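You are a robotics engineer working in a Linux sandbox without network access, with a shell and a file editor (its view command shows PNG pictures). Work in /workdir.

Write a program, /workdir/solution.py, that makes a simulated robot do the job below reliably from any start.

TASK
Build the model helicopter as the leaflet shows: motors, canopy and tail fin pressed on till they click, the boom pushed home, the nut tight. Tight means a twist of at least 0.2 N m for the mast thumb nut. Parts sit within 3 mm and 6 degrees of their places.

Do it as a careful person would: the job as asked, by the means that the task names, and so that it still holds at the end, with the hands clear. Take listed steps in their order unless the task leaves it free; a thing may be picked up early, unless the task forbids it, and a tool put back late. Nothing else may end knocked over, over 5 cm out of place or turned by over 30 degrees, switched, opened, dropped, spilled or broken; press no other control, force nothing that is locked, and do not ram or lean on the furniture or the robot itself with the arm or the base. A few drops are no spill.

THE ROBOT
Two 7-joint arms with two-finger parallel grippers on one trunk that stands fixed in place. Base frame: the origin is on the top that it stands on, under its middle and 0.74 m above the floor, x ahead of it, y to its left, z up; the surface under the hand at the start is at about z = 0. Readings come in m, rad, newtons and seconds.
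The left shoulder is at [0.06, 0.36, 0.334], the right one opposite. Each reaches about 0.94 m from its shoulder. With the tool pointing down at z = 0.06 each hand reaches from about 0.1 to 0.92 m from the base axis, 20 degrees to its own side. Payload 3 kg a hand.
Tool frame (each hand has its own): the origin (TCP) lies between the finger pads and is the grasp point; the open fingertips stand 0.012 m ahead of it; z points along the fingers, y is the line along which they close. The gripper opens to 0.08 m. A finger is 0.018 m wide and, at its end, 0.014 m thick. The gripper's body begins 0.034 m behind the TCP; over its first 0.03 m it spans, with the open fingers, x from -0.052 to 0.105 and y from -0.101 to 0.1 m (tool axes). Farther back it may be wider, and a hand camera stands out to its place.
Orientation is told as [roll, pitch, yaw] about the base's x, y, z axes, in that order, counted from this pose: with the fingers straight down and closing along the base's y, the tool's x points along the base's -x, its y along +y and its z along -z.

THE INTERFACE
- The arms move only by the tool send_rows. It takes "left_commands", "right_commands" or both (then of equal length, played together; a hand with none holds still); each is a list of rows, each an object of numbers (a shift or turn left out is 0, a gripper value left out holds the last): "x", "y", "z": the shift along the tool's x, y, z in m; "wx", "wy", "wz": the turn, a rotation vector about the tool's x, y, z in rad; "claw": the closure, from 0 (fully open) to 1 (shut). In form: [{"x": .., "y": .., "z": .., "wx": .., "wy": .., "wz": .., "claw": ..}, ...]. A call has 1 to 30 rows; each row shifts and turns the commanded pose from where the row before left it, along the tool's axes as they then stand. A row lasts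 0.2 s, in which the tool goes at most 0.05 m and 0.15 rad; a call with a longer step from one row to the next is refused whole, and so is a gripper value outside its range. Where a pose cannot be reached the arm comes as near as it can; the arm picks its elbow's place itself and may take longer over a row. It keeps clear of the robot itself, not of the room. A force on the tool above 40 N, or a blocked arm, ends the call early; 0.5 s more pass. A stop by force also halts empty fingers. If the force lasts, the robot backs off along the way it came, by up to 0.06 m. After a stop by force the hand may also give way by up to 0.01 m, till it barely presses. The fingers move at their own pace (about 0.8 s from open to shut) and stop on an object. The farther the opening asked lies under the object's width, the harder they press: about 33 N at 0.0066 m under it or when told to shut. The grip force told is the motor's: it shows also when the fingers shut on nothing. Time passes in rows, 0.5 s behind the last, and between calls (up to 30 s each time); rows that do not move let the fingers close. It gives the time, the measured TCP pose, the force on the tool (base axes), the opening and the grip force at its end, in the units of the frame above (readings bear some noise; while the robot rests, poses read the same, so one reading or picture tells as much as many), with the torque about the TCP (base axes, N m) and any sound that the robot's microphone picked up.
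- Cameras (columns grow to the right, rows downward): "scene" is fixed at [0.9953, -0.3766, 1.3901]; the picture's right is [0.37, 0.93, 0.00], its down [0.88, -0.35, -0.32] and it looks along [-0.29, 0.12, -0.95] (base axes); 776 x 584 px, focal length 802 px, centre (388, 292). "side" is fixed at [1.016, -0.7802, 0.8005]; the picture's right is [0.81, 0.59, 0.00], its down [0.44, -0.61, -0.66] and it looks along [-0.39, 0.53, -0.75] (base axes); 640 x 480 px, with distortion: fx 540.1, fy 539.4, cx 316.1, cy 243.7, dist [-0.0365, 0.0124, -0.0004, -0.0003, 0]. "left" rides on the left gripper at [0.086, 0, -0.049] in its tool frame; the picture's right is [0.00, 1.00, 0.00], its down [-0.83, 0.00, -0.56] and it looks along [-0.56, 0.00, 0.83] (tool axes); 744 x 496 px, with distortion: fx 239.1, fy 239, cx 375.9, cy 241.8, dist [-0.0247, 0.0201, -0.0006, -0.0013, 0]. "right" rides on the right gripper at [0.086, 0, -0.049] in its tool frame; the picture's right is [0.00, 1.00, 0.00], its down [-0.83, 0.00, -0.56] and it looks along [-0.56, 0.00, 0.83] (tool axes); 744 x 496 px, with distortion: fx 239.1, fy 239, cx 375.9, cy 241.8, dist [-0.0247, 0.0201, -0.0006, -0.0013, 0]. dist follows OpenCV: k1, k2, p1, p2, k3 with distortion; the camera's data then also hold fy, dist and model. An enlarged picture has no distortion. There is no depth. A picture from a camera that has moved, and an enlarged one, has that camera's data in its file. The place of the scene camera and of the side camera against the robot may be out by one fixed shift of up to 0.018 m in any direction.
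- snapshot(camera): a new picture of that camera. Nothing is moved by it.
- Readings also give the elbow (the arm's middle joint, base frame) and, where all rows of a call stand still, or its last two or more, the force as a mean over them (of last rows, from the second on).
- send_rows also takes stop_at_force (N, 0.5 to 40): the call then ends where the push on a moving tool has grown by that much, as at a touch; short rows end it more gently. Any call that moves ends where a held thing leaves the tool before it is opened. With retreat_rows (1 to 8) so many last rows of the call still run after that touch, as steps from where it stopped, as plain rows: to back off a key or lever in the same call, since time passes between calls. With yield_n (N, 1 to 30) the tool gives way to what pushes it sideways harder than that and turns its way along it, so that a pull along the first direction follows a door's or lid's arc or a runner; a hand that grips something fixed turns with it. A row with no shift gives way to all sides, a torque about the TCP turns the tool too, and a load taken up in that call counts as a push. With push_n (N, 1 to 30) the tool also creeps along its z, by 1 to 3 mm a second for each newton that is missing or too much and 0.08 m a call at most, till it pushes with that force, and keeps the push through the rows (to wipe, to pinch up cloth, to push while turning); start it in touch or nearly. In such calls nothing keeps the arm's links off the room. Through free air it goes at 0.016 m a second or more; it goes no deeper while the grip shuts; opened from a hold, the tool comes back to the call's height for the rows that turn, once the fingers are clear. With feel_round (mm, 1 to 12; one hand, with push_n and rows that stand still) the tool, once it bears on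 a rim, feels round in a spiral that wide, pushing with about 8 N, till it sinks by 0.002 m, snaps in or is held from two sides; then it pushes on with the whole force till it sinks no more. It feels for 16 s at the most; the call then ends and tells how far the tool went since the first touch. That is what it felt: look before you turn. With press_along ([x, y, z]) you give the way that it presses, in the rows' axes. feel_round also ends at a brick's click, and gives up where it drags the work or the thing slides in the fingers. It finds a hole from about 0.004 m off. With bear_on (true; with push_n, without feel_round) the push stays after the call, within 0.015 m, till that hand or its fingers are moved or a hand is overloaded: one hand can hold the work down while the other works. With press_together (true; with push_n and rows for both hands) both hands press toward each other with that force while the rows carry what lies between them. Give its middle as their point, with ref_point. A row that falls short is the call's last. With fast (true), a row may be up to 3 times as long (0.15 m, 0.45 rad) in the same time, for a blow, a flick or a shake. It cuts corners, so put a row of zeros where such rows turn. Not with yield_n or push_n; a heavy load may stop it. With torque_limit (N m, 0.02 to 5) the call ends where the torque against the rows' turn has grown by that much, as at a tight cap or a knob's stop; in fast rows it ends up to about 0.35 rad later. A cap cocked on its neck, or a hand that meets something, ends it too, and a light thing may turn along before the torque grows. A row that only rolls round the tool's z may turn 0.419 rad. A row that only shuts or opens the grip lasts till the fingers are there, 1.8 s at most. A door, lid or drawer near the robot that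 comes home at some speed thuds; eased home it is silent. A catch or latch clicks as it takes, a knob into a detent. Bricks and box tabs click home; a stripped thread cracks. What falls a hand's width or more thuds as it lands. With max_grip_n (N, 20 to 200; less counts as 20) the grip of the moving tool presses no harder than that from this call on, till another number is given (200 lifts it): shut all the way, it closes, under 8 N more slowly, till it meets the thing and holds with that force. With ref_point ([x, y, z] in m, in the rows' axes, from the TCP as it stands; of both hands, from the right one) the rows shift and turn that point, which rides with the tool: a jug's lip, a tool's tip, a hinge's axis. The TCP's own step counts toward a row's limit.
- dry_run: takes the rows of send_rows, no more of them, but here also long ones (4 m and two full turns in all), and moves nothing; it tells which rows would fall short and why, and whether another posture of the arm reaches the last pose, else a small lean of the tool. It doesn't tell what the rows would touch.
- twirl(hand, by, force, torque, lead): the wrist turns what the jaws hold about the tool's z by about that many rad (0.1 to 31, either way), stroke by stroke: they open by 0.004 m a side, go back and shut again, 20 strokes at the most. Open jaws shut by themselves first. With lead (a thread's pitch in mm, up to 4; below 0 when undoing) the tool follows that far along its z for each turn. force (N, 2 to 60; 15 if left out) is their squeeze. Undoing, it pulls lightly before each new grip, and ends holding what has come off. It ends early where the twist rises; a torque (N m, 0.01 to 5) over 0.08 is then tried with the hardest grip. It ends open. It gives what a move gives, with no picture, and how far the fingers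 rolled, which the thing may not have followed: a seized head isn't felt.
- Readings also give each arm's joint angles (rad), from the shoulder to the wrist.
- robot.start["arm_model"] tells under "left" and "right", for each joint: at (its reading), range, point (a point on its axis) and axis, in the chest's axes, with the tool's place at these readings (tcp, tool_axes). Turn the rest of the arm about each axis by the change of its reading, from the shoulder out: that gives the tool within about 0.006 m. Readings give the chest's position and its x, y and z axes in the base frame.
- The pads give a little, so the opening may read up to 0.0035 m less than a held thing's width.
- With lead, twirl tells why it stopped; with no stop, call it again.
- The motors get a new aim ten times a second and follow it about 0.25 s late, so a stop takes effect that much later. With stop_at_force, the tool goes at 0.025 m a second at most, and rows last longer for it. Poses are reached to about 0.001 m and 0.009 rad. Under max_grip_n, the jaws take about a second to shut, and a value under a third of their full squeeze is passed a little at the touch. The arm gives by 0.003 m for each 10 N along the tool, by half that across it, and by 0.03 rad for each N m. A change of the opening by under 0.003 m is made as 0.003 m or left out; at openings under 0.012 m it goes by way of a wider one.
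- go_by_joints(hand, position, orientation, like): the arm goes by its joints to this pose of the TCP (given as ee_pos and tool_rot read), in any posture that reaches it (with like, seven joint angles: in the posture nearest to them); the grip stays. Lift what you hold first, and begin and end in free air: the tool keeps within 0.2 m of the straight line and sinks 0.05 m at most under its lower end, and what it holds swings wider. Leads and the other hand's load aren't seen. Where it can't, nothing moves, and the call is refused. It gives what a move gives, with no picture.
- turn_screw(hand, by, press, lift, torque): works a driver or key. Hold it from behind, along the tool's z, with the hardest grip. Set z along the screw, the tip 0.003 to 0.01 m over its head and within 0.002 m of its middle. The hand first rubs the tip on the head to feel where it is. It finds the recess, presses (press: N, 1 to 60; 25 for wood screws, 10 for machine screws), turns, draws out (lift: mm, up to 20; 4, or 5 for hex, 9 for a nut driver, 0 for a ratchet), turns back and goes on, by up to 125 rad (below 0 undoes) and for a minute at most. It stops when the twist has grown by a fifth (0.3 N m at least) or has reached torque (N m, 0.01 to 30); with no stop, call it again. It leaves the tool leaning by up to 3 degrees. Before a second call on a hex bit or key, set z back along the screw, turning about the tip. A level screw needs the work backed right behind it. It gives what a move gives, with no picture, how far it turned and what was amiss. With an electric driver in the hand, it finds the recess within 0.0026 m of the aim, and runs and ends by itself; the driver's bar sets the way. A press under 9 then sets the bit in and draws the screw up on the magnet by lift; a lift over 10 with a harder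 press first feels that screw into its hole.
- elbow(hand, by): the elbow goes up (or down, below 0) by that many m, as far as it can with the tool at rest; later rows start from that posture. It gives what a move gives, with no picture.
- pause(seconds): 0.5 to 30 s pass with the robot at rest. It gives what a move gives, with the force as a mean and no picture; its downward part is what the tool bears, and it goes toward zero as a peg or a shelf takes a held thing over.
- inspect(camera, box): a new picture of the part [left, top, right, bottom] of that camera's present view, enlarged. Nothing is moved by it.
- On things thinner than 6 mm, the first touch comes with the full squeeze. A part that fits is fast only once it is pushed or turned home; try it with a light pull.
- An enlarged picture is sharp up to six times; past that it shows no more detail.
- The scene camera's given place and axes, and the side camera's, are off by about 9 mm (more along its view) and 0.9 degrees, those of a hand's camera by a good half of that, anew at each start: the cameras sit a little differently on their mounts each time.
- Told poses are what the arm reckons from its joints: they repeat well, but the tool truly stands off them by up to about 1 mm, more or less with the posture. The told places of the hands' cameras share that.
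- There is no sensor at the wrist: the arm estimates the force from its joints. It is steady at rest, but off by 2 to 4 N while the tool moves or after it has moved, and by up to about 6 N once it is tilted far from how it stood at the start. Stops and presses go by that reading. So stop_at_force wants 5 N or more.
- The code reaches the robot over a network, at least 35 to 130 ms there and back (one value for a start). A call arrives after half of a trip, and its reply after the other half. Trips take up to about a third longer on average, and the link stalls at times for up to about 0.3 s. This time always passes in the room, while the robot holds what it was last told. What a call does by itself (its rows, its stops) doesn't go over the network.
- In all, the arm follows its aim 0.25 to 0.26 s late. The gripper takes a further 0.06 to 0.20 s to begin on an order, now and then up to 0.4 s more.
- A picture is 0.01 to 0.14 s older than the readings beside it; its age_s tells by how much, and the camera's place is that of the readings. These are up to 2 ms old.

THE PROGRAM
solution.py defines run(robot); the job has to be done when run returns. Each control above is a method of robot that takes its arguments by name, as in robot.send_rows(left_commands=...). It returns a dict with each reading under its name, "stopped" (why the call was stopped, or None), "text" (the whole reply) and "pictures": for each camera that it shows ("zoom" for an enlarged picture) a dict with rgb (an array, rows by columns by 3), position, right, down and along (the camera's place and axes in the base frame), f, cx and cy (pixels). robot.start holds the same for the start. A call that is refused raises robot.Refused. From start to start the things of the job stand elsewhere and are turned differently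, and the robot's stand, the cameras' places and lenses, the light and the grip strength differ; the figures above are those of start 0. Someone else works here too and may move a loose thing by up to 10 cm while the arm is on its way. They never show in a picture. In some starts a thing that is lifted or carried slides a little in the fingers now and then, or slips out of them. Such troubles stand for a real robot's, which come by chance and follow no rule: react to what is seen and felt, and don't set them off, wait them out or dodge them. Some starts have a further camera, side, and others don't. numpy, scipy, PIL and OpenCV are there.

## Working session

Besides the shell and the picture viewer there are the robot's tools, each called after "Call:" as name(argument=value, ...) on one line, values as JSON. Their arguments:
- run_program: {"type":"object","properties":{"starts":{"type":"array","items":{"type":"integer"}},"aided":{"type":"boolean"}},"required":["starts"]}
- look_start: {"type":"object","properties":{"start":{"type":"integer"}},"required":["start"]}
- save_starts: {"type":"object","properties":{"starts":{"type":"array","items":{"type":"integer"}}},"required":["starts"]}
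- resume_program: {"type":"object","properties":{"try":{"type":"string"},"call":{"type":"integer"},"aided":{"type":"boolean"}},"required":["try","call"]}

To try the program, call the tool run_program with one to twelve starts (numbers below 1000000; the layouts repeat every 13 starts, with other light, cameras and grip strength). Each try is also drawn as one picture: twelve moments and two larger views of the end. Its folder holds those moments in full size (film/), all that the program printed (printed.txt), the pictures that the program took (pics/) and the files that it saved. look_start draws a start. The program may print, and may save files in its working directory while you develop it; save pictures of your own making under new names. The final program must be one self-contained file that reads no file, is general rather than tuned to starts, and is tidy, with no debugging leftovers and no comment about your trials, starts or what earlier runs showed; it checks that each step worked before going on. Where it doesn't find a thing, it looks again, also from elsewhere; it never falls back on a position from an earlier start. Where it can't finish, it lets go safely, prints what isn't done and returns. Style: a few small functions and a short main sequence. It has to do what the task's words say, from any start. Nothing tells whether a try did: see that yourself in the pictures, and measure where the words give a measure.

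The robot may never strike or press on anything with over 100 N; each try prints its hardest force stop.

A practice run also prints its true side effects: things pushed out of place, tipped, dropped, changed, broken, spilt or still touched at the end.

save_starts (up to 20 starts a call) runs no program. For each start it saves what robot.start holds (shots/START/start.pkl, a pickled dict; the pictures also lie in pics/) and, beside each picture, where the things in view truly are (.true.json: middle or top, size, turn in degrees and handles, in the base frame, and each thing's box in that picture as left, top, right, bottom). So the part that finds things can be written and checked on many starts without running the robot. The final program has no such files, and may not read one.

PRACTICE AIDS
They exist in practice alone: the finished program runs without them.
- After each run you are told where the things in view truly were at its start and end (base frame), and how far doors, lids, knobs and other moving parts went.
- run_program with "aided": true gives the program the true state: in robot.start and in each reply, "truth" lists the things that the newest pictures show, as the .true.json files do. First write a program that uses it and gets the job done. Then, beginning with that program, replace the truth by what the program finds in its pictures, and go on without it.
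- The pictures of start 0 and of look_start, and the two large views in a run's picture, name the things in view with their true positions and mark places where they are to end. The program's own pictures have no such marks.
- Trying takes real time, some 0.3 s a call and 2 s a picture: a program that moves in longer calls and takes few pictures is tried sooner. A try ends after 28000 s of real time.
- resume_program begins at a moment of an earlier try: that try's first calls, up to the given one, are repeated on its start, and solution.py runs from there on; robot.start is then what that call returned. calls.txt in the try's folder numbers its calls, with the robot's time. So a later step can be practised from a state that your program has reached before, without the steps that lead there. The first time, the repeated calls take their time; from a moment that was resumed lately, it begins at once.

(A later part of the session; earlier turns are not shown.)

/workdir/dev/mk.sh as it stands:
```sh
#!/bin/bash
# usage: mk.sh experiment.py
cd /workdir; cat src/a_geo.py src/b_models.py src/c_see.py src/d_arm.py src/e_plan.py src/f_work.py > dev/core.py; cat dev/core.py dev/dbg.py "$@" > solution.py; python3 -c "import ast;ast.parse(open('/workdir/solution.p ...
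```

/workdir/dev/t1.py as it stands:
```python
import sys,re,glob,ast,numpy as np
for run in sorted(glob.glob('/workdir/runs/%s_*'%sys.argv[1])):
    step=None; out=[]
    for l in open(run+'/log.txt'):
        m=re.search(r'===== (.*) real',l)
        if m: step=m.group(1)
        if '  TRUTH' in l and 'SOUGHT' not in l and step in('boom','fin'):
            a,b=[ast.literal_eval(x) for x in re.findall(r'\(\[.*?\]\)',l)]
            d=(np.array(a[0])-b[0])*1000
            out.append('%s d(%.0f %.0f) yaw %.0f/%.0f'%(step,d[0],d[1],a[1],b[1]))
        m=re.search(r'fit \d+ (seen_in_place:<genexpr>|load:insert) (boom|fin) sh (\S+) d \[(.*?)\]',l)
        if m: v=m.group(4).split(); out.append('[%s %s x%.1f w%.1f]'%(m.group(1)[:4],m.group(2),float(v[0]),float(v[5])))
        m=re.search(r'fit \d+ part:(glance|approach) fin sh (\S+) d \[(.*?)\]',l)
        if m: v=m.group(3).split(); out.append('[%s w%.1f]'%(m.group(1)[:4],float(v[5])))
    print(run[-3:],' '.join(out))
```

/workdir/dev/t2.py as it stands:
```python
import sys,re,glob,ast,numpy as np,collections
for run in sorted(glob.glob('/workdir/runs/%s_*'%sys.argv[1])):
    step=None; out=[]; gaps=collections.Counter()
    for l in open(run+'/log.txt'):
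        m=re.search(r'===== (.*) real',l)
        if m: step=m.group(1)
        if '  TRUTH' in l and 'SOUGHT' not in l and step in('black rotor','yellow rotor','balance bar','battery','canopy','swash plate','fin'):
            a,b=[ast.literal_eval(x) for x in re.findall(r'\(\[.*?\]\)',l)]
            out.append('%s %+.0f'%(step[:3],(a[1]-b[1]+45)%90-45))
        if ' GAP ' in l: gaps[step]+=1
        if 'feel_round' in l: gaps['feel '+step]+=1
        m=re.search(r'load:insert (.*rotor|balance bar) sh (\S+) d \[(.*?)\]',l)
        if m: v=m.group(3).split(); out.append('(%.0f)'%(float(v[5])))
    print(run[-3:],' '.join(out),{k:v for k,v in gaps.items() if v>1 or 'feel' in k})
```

Call:
run_program(starts=[600,601,602,603,604,605,606,607,608,609], aided=true)

```text
start 600: the program ran to its end; ended at 1004 s after 663 calls; force stops 0; side effects: none; picture: runs/030_start600/film.png
truly, at the start (base frame, m): helicopter chassis middle [0.565, -0.214, 0.104], turned 91.0 degrees; flight battery middle [0.487, -0.368, 0.019], turned 95.0 degrees; white main gear middle [0.506, 0.199, 0.016], turned 91.0 degrees; grey main gear middle [0.609, 0.2, 0.016], turned 91.0 degrees; swash plate middle [0.705, -0.161, 0.016], turned 91.0 degrees; mast sleeve middle [0.704, -0.101, 0.022], turned 91.0 degrees; black rotor middle [0.599, -0.56, 0.017], turned -179.0 degrees; yellow rotor middle [0.599, -0.5, 0.017], turned -179.0 degrees; balance bar middle [0.578, -0.444, 0.016], turned 91.0 degrees; tail boom middle [0.707, 0.124, 0.03], turned 91.0 degrees; red motor middle [0.706, -0.281, 0.026], turned 91.0 degrees; blue motor middle [0.706, -0.226, 0.033], turned 91.0 degrees; helicopter canopy middle [0.697, -0.369, 0.031], turned 91.0 degrees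; mast thumb nut middle [0.704, -0.046, 0.019], turned 91.0 degrees; tail fin middle [0.627, 0.109, 0.03], turned 91.0 degrees; helicopter leaflet middle [0.309, -0.269, 0.133], turned 90.0 degrees
truly, at the end (base frame, m): helicopter chassis middle [0.556, -0.216, 0.104], turned 89.0 degrees; flight battery middle [0.555, -0.283, 0.051], turned 89.0 degrees; white main gear middle [0.556, -0.205, 0.078], turned 89.0 degrees; grey main gear middle [0.556, -0.205, 0.092], turned 88.0 degrees; swash plate middle [0.556, -0.205, 0.105], turned 90.0 degrees; mast sleeve middle [0.556, -0.205, 0.141], turned 90.0 degrees; black rotor middle [0.556, -0.205, 0.12], turned -90.0 degrees; yellow rotor middle [0.556, -0.205, 0.162], turned -90.0 degrees; balance bar middle [0.556, -0.205, 0.177], turned 89.0 degrees; tail boom middle [0.557, -0.055, 0.053], turned 90.0 degrees; red motor middle [0.556, -0.241, 0.059], turned 135.0 degrees; blue motor middle [0.557, -0.169, 0.065], turned -135.0 degrees; helicopter canopy middle [0.555, -0.298, 0.063], turned 90.0 degrees; mast thumb nut middle [0.556, -0.205, 0.196], turned 102.0 degrees; tail fin middle [0.557, 0.037, 0.074], turned 90.0 degrees; helicopter leaflet middle [0.309, -0.269, 0.133], turned 90.0 degrees
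 663 1004s END real 3290 s cpu 109 s mem 266

start 601: the program ran to its end; ended at 1006 s after 680 calls; force stops 0; side effects: none; picture: runs/030_start601/film.png
truly, at the start (base frame, m): helicopter chassis middle [0.56, -0.211, 0.104], turned 90.0 degrees; flight battery middle [0.48, -0.365, 0.019], turned 94.0 degrees; white main gear middle [0.505, 0.202, 0.016], turned 90.0 degrees; grey main gear middle [0.608, 0.202, 0.016], turned 90.0 degrees; swash plate middle [0.7, -0.16, 0.016], turned 90.0 degrees; mast sleeve middle [0.7, -0.1, 0.022], turned 90.0 degrees; black rotor middle [0.59, -0.558, 0.017], turned -180.0 degrees; yellow rotor middle [0.59, -0.498, 0.017], turned -180.0 degrees; balance bar middle [0.57, -0.442, 0.016], turned 90.0 degrees; tail boom middle [0.705, 0.125, 0.03], turned 90.0 degrees; red motor middle [0.7, -0.28, 0.026], turned 90.0 degrees; blue motor middle [0.7, -0.225, 0.033], turned 90.0 degrees; helicopter canopy middle [0.69, -0.368, 0.031], turned 90.0 degrees; mast thumb nut middle [0.7, -0.045, 0.019], turned 90.0 degrees; tail fin middle [0.625, 0.111, 0.03], turned 90.0 degrees; helicopter leaflet middle [0.264, -0.252, 0.133], turned 82.0 degrees
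truly, at the end (base frame, m): helicopter chassis middle [0.558, -0.211, 0.104], turned 89.0 degrees; flight battery middle [0.556, -0.277, 0.051], turned 90.0 degrees; white main gear middle [0.558, -0.2, 0.078], turned 46.0 degrees; grey main gear middle [0.558, -0.2, 0.092], turned 135.0 degrees; swash plate middle [0.558, -0.2, 0.105], turned 89.0 degrees; mast sleeve middle [0.558, -0.2, 0.141], turned 93.0 degrees; black rotor middle [0.558, -0.2, 0.12], turned -91.0 degrees; yellow rotor middle [0.558, -0.2, 0.162], turned -91.0 degrees; balance bar middle [0.558, -0.2, 0.177], turned 88.0 degrees; tail boom middle [0.56, -0.049, 0.053], turned 90.0 degrees; red motor middle [0.557, -0.236, 0.059], turned 134.0 degrees; blue motor middle [0.559, -0.164, 0.065], turned -135.0 degrees; helicopter canopy middle [0.556, -0.293, 0.063], turned 88.0 degrees; mast thumb nut middle [0.558, -0.2, 0.196], turned 102.0 degrees; tail fin middle [0.56, 0.043, 0.074], turned 91.0 degrees
 217  269s TROUBLE the white gear is not where it was
 680 1006s END real 3228 s cpu 116 s mem 311

start 602: the program ran to its end; ended at 1071 s after 657 calls; force stops 0; side effects: none; picture: runs/030_start602/film.png
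truly, at the start (base frame, m): helicopter chassis middle [0.56, -0.216, 0.104], turned 91.0 degrees; flight battery middle [0.483, -0.372, 0.019], turned 95.0 degrees; white main gear middle [0.498, 0.196, 0.016], turned 91.0 degrees; grey main gear middle [0.601, 0.198, 0.016], turned 91.0 degrees; swash plate middle [0.699, -0.162, 0.016], turned 91.0 degrees; mast sleeve middle [0.698, -0.102, 0.022], turned 91.0 degrees; black rotor middle [0.597, -0.562, 0.017], turned -179.0 degrees; yellow rotor middle [0.596, -0.502, 0.017], turned -179.0 degrees; balance bar middle [0.575, -0.447, 0.016], turned 91.0 degrees; tail boom middle [0.699, 0.123, 0.03], turned 91.0 degrees; red motor middle [0.702, -0.282, 0.026], turned 91.0 degrees; blue motor middle [0.701, -0.227, 0.033], turned 91.0 degrees; helicopter canopy middle [0.693, -0.371, 0.031], turned 91.0 degrees; mast thumb nut middle [0.697, -0.047, 0.019], turned 91.0 degrees; tail fin middle [0.619, 0.107, 0.03], turned 91.0 degrees; helicopter leaflet middle [0.282, -0.289, 0.133], turned 89.0 degrees
truly, at the end (base frame, m): helicopter chassis middle [0.548, -0.215, 0.104], turned 88.0 degrees; flight battery middle [0.545, -0.28, 0.051], turned 88.0 degrees; white main gear middle [0.548, -0.204, 0.078], turned 89.0 degrees; grey main gear middle [0.548, -0.204, 0.092], turned 134.0 degrees; swash plate middle [0.548, -0.204, 0.105], turned 89.0 degrees; mast sleeve middle [0.548, -0.204, 0.141], turned 117.0 degrees; black rotor middle [0.548, -0.204, 0.12], turned -93.0 degrees; yellow rotor middle [0.548, -0.204, 0.162], turned -91.0 degrees; balance bar middle [0.548, -0.204, 0.177], turned 88.0 degrees; tail boom middle [0.552, -0.053, 0.053], turned 89.0 degrees; red motor middle [0.547,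 -0.24, 0.059], turned 134.0 degrees; blue motor middle [0.55, -0.168, 0.065], turned -137.0 degrees; helicopter canopy middle [0.545, -0.297, 0.063], turned 89.0 degrees; mast thumb nut middle [0.548, -0.204, 0.196], turned 96.0 degrees; tail fin middle [0.554, 0.038, 0.074], turned 89.0 degrees; helicopter leaflet middle [0.282, -0.289, 0.133], turned 89.0 degrees
 657 1071s END real 3631 s cpu 111 s mem 266

start 603: the program ran to its end; ended at 1070 s after 660 calls; force stops 0; side effects: none; picture: runs/030_start603/film.png
truly, at the start (base frame, m): helicopter chassis middle [0.565, -0.208, 0.104], turned 91.0 degrees; flight battery middle [0.487, -0.363, 0.019], turned 95.0 degrees; white main gear middle [0.504, 0.205, 0.016], turned 91.0 degrees; grey main gear middle [0.607, 0.206, 0.016], turned 91.0 degrees; swash plate middle [0.704, -0.155, 0.016], turned 91.0 degrees; mast sleeve middle [0.703, -0.095, 0.022], turned 91.0 degrees; black rotor middle [0.599, -0.554, 0.017], turned -179.0 degrees; yellow rotor middle [0.599, -0.494, 0.017], turned -179.0 degrees; balance bar middle [0.578, -0.439, 0.016], turned 91.0 degrees; tail boom middle [0.705, 0.13, 0.03], turned 91.0 degrees; red motor middle [0.706, -0.275, 0.026], turned 91.0 degrees; blue motor middle [0.705, -0.22, 0.033], turned 91.0 degrees; helicopter canopy middle [0.697, -0.363, 0.031], turned 91.0 degrees; mast thumb nut middle [0.703, -0.04, 0.019], turned 91.0 degrees; tail fin middle [0.626, 0.115, 0.03], turned 91.0 degrees; helicopter leaflet middle [0.267, -0.278, 0.133], turned 87.0 degrees
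truly, at the end (base frame, m): helicopter chassis middle [0.546, -0.213, 0.104], turned 85.0 degrees; flight battery middle [0.54, -0.278, 0.051], turned 85.0 degrees; white main gear middle [0.547, -0.202, 0.078], turned 85.0 degrees; grey main gear middle [0.547, -0.202, 0.092], turned 129.0 degrees; swash plate middle [0.547, -0.202, 0.105], turned 84.0 degrees; mast sleeve middle [0.547, -0.202, 0.141], turned 33.0 degrees; black rotor middle [0.547, -0.202, 0.12], turned -97.0 degrees; yellow rotor middle [0.547, -0.202, 0.162], turned -97.0 degrees; balance bar middle [0.547, -0.202, 0.177], turned 83.0 degrees; tail boom middle [0.559, -0.052, 0.053], turned 86.0 degrees; red motor middle [0.544, -0.238, 0.059], turned 131.0 degrees; blue motor middle [0.55, -0.166, 0.065], turned -139.0 degrees; helicopter canopy middle [0.539, -0.295, 0.063], turned 86.0 degrees; mast thumb nut middle [0.547, -0.202, 0.196], turned 90.0 degrees; tail fin middle [0.565, 0.039, 0.074], turned 86.0 degrees; helicopter leaflet middle [0.267, -0.278, 0.133], turned 87.0 degrees
 660 1070s END real 3786 s cpu 113 s mem 261

start 604: the program ran to its end; ended at 1012 s after 651 calls; force stops 0; side effects: none; picture: runs/030_start604/film.png
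truly, at the start (base frame, m): helicopter chassis middle [0.51, -0.261, 0.104], turned 90.0 degrees; flight battery middle [0.43, -0.415, 0.019], turned 94.0 degrees; white main gear middle [0.455, 0.152, 0.016], turned 90.0 degrees; grey main gear middle [0.558, 0.152, 0.016], turned 90.0 degrees; swash plate middle [0.65, -0.21, 0.016], turned 90.0 degrees; mast sleeve middle [0.65, -0.15, 0.022], turned 90.0 degrees; black rotor middle [0.54, -0.608, 0.017], turned -180.0 degrees; yellow rotor middle [0.54, -0.548, 0.017], turned -180.0 degrees; balance bar middle [0.52, -0.492, 0.016], turned 90.0 degrees; tail boom middle [0.655, 0.075, 0.03], turned 90.0 degrees; red motor middle [0.65, -0.33, 0.026], turned 90.0 degrees; blue motor middle [0.65, -0.275, 0.033], turned 90.0 degrees; helicopter canopy middle [0.64, -0.418, 0.031], turned 90.0 degrees; mast thumb nut middle [0.65, -0.095, 0.019], turned 90.0 degrees; tail fin middle [0.575, 0.061, 0.03], turned 90.0 degrees; helicopter leaflet middle [0.261, -0.275, 0.133], turned 89.0 degrees
truly, at the end (base frame, m): helicopter chassis middle [0.499, -0.263, 0.104], turned 88.0 degrees; flight battery middle [0.497, -0.329, 0.051], turned 89.0 degrees; white main gear middle [0.499, -0.252, 0.078], turned 86.0 degrees; grey main gear middle [0.499, -0.252, 0.092], turned 131.0 degrees; swash plate middle [0.499, -0.251, 0.105], turned 89.0 degrees; mast sleeve middle [0.499, -0.251, 0.141], turned 91.0 degrees; black rotor middle [0.499, -0.251, 0.12], turned -90.0 degrees; yellow rotor middle [0.499, -0.251, 0.162], turned 88.0 degrees; balance bar middle [0.499, -0.251, 0.177], turned 88.0 degrees; tail boom middle [0.502, -0.101, 0.053], turned 89.0 degrees; red motor middle [0.498, -0.288, 0.059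], turned 45.0 degrees; blue motor middle [0.5, -0.216, 0.065], turned -137.0 degrees; helicopter canopy middle [0.496, -0.345, 0.063], turned 87.0 degrees; mast thumb nut middle [0.499, -0.252, 0.196], turned 97.0 degrees; tail fin middle [0.503, -0.01, 0.074], turned 89.0 degrees; helicopter leaflet middle [0.261, -0.275, 0.133], turned 89.0 degrees
 651 1012s END real 3275 s cpu 113 s mem 266

start 605: the program ran to its end; ended at 968 s after 638 calls; force stops 0; side effects: none; picture: runs/030_start605/film.png
truly, at the start (base frame, m): helicopter chassis middle [0.508, -0.273, 0.104], turned 90.0 degrees; flight battery middle [0.428, -0.427, 0.019], turned 94.0 degrees; white main gear middle [0.451, 0.14, 0.016], turned 90.0 degrees; grey main gear middle [0.554, 0.14, 0.016], turned 90.0 degrees; swash plate middle [0.648, -0.221, 0.016], turned 90.0 degrees; mast sleeve middle [0.647, -0.161, 0.022], turned 90.0 degrees; black rotor middle [0.539, -0.62, 0.017], turned -180.0 degrees; yellow rotor middle [0.539, -0.56, 0.017], turned -180.0 degrees; balance bar middle [0.519, -0.504, 0.016], turned 90.0 degrees; tail boom middle [0.652, 0.064, 0.03], turned 90.0 degrees; red motor middle [0.648, -0.341, 0.026], turned 90.0 degrees; blue motor middle [0.648, -0.286, 0.033], turned 90.0 degrees; helicopter canopy middle [0.638, -0.429, 0.031], turned 90.0 degrees; mast thumb nut middle [0.647, -0.106, 0.019], turned 90.0 degrees; tail fin middle [0.572, 0.05, 0.03], turned 90.0 degrees; helicopter leaflet middle [0.238, -0.276, 0.133], turned 89.0 degrees
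truly, at the end (base frame, m): helicopter chassis middle [0.501, -0.272, 0.104], turned 88.0 degrees; flight battery middle [0.499, -0.338, 0.051], turned 88.0 degrees; white main gear middle [0.501, -0.261, 0.078], turned 89.0 degrees; grey main gear middle [0.501, -0.261, 0.092], turned 134.0 degrees; swash plate middle [0.501, -0.261, 0.105], turned 92.0 degrees; mast sleeve middle [0.501, -0.261, 0.141], turned 115.0 degrees; black rotor middle [0.501, -0.261, 0.12], turned -93.0 degrees; yellow rotor middle [0.501, -0.261, 0.162], turned 87.0 degrees; balance bar middle [0.501, -0.261, 0.177], turned 87.0 degrees; tail boom middle [0.504, -0.111, 0.053], turned 89.0 degrees; red motor middle [0.5, -0.297, 0.059], turned 45.0 degrees; blue motor middle [0.502, -0.225, 0.065], turned -136.0 degrees; helicopter canopy middle [0.498, -0.354, 0.063], turned 88.0 degrees; mast thumb nut middle [0.501, -0.261, 0.196], turned 99.0 degrees; tail fin middle [0.505, -0.019, 0.074], turned 89.0 degrees
 638  968s END real 3258 s cpu 115 s mem 261

start 606: the program ran to its end; ended at 1130 s after 705 calls; force stops 0; side effects: none; picture: runs/030_start606/film.png
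truly, at the start (base frame, m): helicopter chassis middle [0.575, -0.032, 0.104], turned 90.0 degrees; flight battery middle [0.495, -0.186, 0.019], turned 94.0 degrees; white main gear middle [0.521, 0.381, 0.016], turned 90.0 degrees; grey main gear middle [0.624, 0.381, 0.016], turned 90.0 degrees; swash plate middle [0.715, 0.019, 0.016], turned 90.0 degrees; mast sleeve middle [0.715, 0.079, 0.022], turned 90.0 degrees; black rotor middle [0.605, -0.379, 0.017], turned 180.0 degrees; yellow rotor middle [0.605, -0.319, 0.017], turned 180.0 degrees; balance bar middle [0.585, -0.263, 0.016], turned 90.0 degrees; tail boom middle [0.721, 0.304, 0.03], turned 90.0 degrees; red motor middle [0.715, -0.101, 0.026], turned 90.0 degrees; blue motor middle [0.715, -0.046, 0.033], turned 90.0 degrees; helicopter canopy middle [0.705, -0.189, 0.031], turned 90.0 degrees; mast thumb nut middle [0.716, 0.134, 0.019], turned 90.0 degrees; tail fin middle [0.641, 0.29, 0.03], turned 90.0 degrees; helicopter leaflet middle [0.277, -0.08, 0.133], turned 76.0 degrees
truly, at the end (base frame, m): helicopter chassis middle [0.568, -0.042, 0.104], turned 88.0 degrees; flight battery middle [0.565, -0.107, 0.051], turned 88.0 degrees; white main gear middle [0.568, -0.031, 0.078], turned 87.0 degrees; grey main gear middle [0.568, -0.031, 0.092], turned 42.0 degrees; swash plate middle [0.568, -0.031, 0.105], turned 88.0 degrees; mast sleeve middle [0.568, -0.031, 0.141], turned 43.0 degrees; black rotor middle [0.568, -0.031, 0.12], turned -92.0 degrees; yellow rotor middle [0.568, -0.031, 0.162], turned -92.0 degrees; balance bar middle [0.568, -0.031, 0.177], turned 88.0 degrees; tail boom middle [0.573, 0.12, 0.053], turned 89.0 degrees; red motor middle [0.567, -0.067, 0.059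], turned 133.0 degrees; blue motor middle [0.569, 0.005, 0.065], turned -136.0 degrees; helicopter canopy middle [0.564, -0.124, 0.063], turned 88.0 degrees; mast thumb nut middle [0.568, -0.031, 0.196], turned -37.0 degrees; tail fin middle [0.575, 0.212, 0.074], turned 89.0 degrees; cologne carton middle [0.59, -0.695, 0.012], turned 176.0 degrees
 705 1130s END real 3788 s cpu 120 s mem 283

start 607: the program ran to its end; ended at 1046 s after 670 calls; force stops 0; side effects: none; picture: runs/030_start607/film.png
truly, at the start (base frame, m): helicopter chassis middle [0.516, -0.257, 0.104], turned 89.0 degrees; flight battery middle [0.434, -0.41, 0.019], turned 93.0 degrees; white main gear middle [0.465, 0.157, 0.016], turned 89.0 degrees; grey main gear middle [0.568, 0.156, 0.016], turned 89.0 degrees; swash plate middle [0.656, -0.207, 0.016], turned 89.0 degrees; mast sleeve middle [0.657, -0.147, 0.022], turned 89.0 degrees; black rotor middle [0.542, -0.604, 0.017], turned 179.0 degrees; yellow rotor middle [0.542, -0.544, 0.017], turned 179.0 degrees; balance bar middle [0.523, -0.488, 0.016], turned 89.0 degrees; tail boom middle [0.664, 0.077, 0.03], turned 89.0 degrees; red motor middle [0.655, -0.327, 0.026], turned 89.0 degrees; blue motor middle [0.655, -0.272, 0.033], turned 89.0 degrees; helicopter canopy middle [0.644, -0.415, 0.031], turned 89.0 degrees; mast thumb nut middle [0.658, -0.092, 0.019], turned 89.0 degrees; tail fin middle [0.584, 0.064, 0.03], turned 89.0 degrees; helicopter project board middle [0.546, -0.216, 0.011], turned 89.0 degrees
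truly, at the end (base frame, m): helicopter chassis middle [0.503, -0.259, 0.104], turned 86.0 degrees; flight battery middle [0.499, -0.325, 0.051], turned 87.0 degrees; white main gear middle [0.504, -0.248, 0.078], turned 86.0 degrees; grey main gear middle [0.504, -0.248, 0.092], turned 83.0 degrees; swash plate middle [0.504, -0.248, 0.105], turned 86.0 degrees; mast sleeve middle [0.504, -0.248, 0.141], turned 87.0 degrees; black rotor middle [0.504, -0.248, 0.12], turned -93.0 degrees; yellow rotor middle [0.504, -0.248, 0.162], turned 87.0 degrees; balance bar middle [0.504, -0.248, 0.177], turned 87.0 degrees; tail boom middle [0.512, -0.098, 0.053], turned 87.0 degrees; red motor middle [0.501, -0.284, 0.059], turned 41.0 degrees; blue motor middle [0.506, -0.212, 0.065], turned -136.0 degrees; helicopter canopy middle [0.497, -0.341, 0.063], turned 86.0 degrees; mast thumb nut middle [0.503, -0.248, 0.196], turned 97.0 degrees; tail fin middle [0.516, -0.007, 0.074], turned 87.0 degrees; helicopter leaflet middle [0.238, -0.28, 0.133], turned 85.0 degrees
 239  314s TROUBLE the fingers missed the grey gear
 670 1046s END real 3637 s cpu 121 s mem 304

start 608: the program ran to its end; ended at 1132 s after 729 calls; force stops 0; side effects: none; picture: runs/030_start608/film.png
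truly, at the start (base frame, m): helicopter chassis middle [0.51, -0.261, 0.104], turned 90.0 degrees; flight battery middle [0.43, -0.415, 0.019], turned 94.0 degrees; white main gear middle [0.455, 0.152, 0.016], turned 90.0 degrees; grey main gear middle [0.558, 0.152, 0.016], turned 90.0 degrees; swash plate middle [0.65, -0.21, 0.016], turned 90.0 degrees; mast sleeve middle [0.65, -0.15, 0.022], turned 90.0 degrees; black rotor middle [0.54, -0.608, 0.017], turned -180.0 degrees; yellow rotor middle [0.54, -0.548, 0.017], turned -180.0 degrees; balance bar middle [0.52, -0.492, 0.016], turned 90.0 degrees; tail boom middle [0.655, 0.075, 0.03], turned 90.0 degrees; red motor middle [0.65, -0.33, 0.026], turned 90.0 degrees; blue motor middle [0.65, -0.275, 0.033], turned 90.0 degrees; helicopter canopy middle [0.64, -0.418, 0.031], turned 90.0 degrees; mast thumb nut middle [0.65, -0.095, 0.019], turned 90.0 degrees; tail fin middle [0.575, 0.061, 0.03], turned 90.0 degrees; helicopter leaflet middle [0.239, -0.271, 0.133], turned 96.0 degrees
truly, at the end (base frame, m): helicopter chassis middle [0.496, -0.259, 0.104], turned 88.0 degrees; flight battery middle [0.494, -0.325, 0.051], turned 88.0 degrees; white main gear middle [0.496, -0.248, 0.078], turned 88.0 degrees; grey main gear middle [0.496, -0.248, 0.092], turned 133.0 degrees; swash plate middle [0.496, -0.248, 0.105], turned 86.0 degrees; mast sleeve middle [0.497, -0.248, 0.141], turned 89.0 degrees; black rotor middle [0.497, -0.248, 0.12], turned -91.0 degrees; yellow rotor middle [0.497, -0.248, 0.162], turned -91.0 degrees; balance bar middle [0.497, -0.248, 0.177], turned 89.0 degrees; tail boom middle [0.501, -0.098, 0.053], turned 89.0 degrees; red motor middle [0.495, -0.284, 0.059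], turned 43.0 degrees; blue motor middle [0.498, -0.212, 0.065], turned -173.0 degrees; helicopter canopy middle [0.493, -0.341, 0.063], turned 88.0 degrees; mast thumb nut middle [0.496, -0.248, 0.196], turned 95.0 degrees; tail fin middle [0.502, -0.006, 0.074], turned 89.0 degrees
  78  115s TROUBLE the blue motor slipped in the fingers
 175  254s TROUBLE the battery slipped in the fingers
 729 1132s END real 3785 s cpu 163 s mem 529

start 609: the program ran to its end; ended at 1003 s after 636 calls; force stops 0; side effects: none; picture: runs/030_start609/film.png
truly, at the start (base frame, m): helicopter chassis middle [0.526, -0.276, 0.104], turned 90.0 degrees; flight battery middle [0.445, -0.429, 0.019], turned 94.0 degrees; white main gear middle [0.474, 0.138, 0.016], turned 90.0 degrees; grey main gear middle [0.577, 0.137, 0.016], turned 90.0 degrees; swash plate middle [0.666, -0.226, 0.016], turned 90.0 degrees; mast sleeve middle [0.667, -0.166, 0.022], turned 90.0 degrees; black rotor middle [0.553, -0.623, 0.017], turned 180.0 degrees; yellow rotor middle [0.554, -0.563, 0.017], turned 180.0 degrees; balance bar middle [0.534, -0.507, 0.016], turned 90.0 degrees; tail boom middle [0.674, 0.059, 0.03], turned 90.0 degrees; red motor middle [0.665, -0.346, 0.026], turned 90.0 degrees; blue motor middle [0.666, -0.291, 0.033], turned 90.0 degrees; helicopter canopy middle [0.655, -0.434, 0.031], turned 90.0 degrees; mast thumb nut middle [0.667, -0.111, 0.019], turned 90.0 degrees; tail fin middle [0.593, 0.046, 0.03], turned 90.0 degrees; helicopter leaflet middle [0.228, -0.293, 0.133], turned 92.0 degrees
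truly, at the end (base frame, m): helicopter chassis middle [0.516, -0.275, 0.104], turned 85.0 degrees; flight battery middle [0.511, -0.341, 0.051], turned 85.0 degrees; white main gear middle [0.517, -0.264, 0.078], turned 85.0 degrees; grey main gear middle [0.517, -0.264, 0.092], turned 130.0 degrees; swash plate middle [0.517, -0.264, 0.105], turned 85.0 degrees; mast sleeve middle [0.517, -0.264, 0.141], turned 85.0 degrees; black rotor middle [0.517, -0.264, 0.12], turned -95.0 degrees; yellow rotor middle [0.517, -0.264, 0.162], turned -95.0 degrees; balance bar middle [0.517, -0.264, 0.177], turned 84.0 degrees; tail boom middle [0.529, -0.114, 0.053], turned 86.0 degrees; red motor middle [0.514, -0.3, 0.059], turned 39.0 degrees; blue motor middle [0.52, -0.229, 0.065], turned -142.0 degrees; helicopter canopy middle [0.509, -0.357, 0.063], turned 85.0 degrees; mast thumb nut middle [0.517, -0.265, 0.196], turned 93.0 degrees; tail fin middle [0.535, -0.023, 0.074], turned 86.0 degrees; helicopter leaflet middle [0.228, -0.293, 0.133], turned 92.0 degrees
 636 1003s END real 3581 s cpu 116 s mem 266
```

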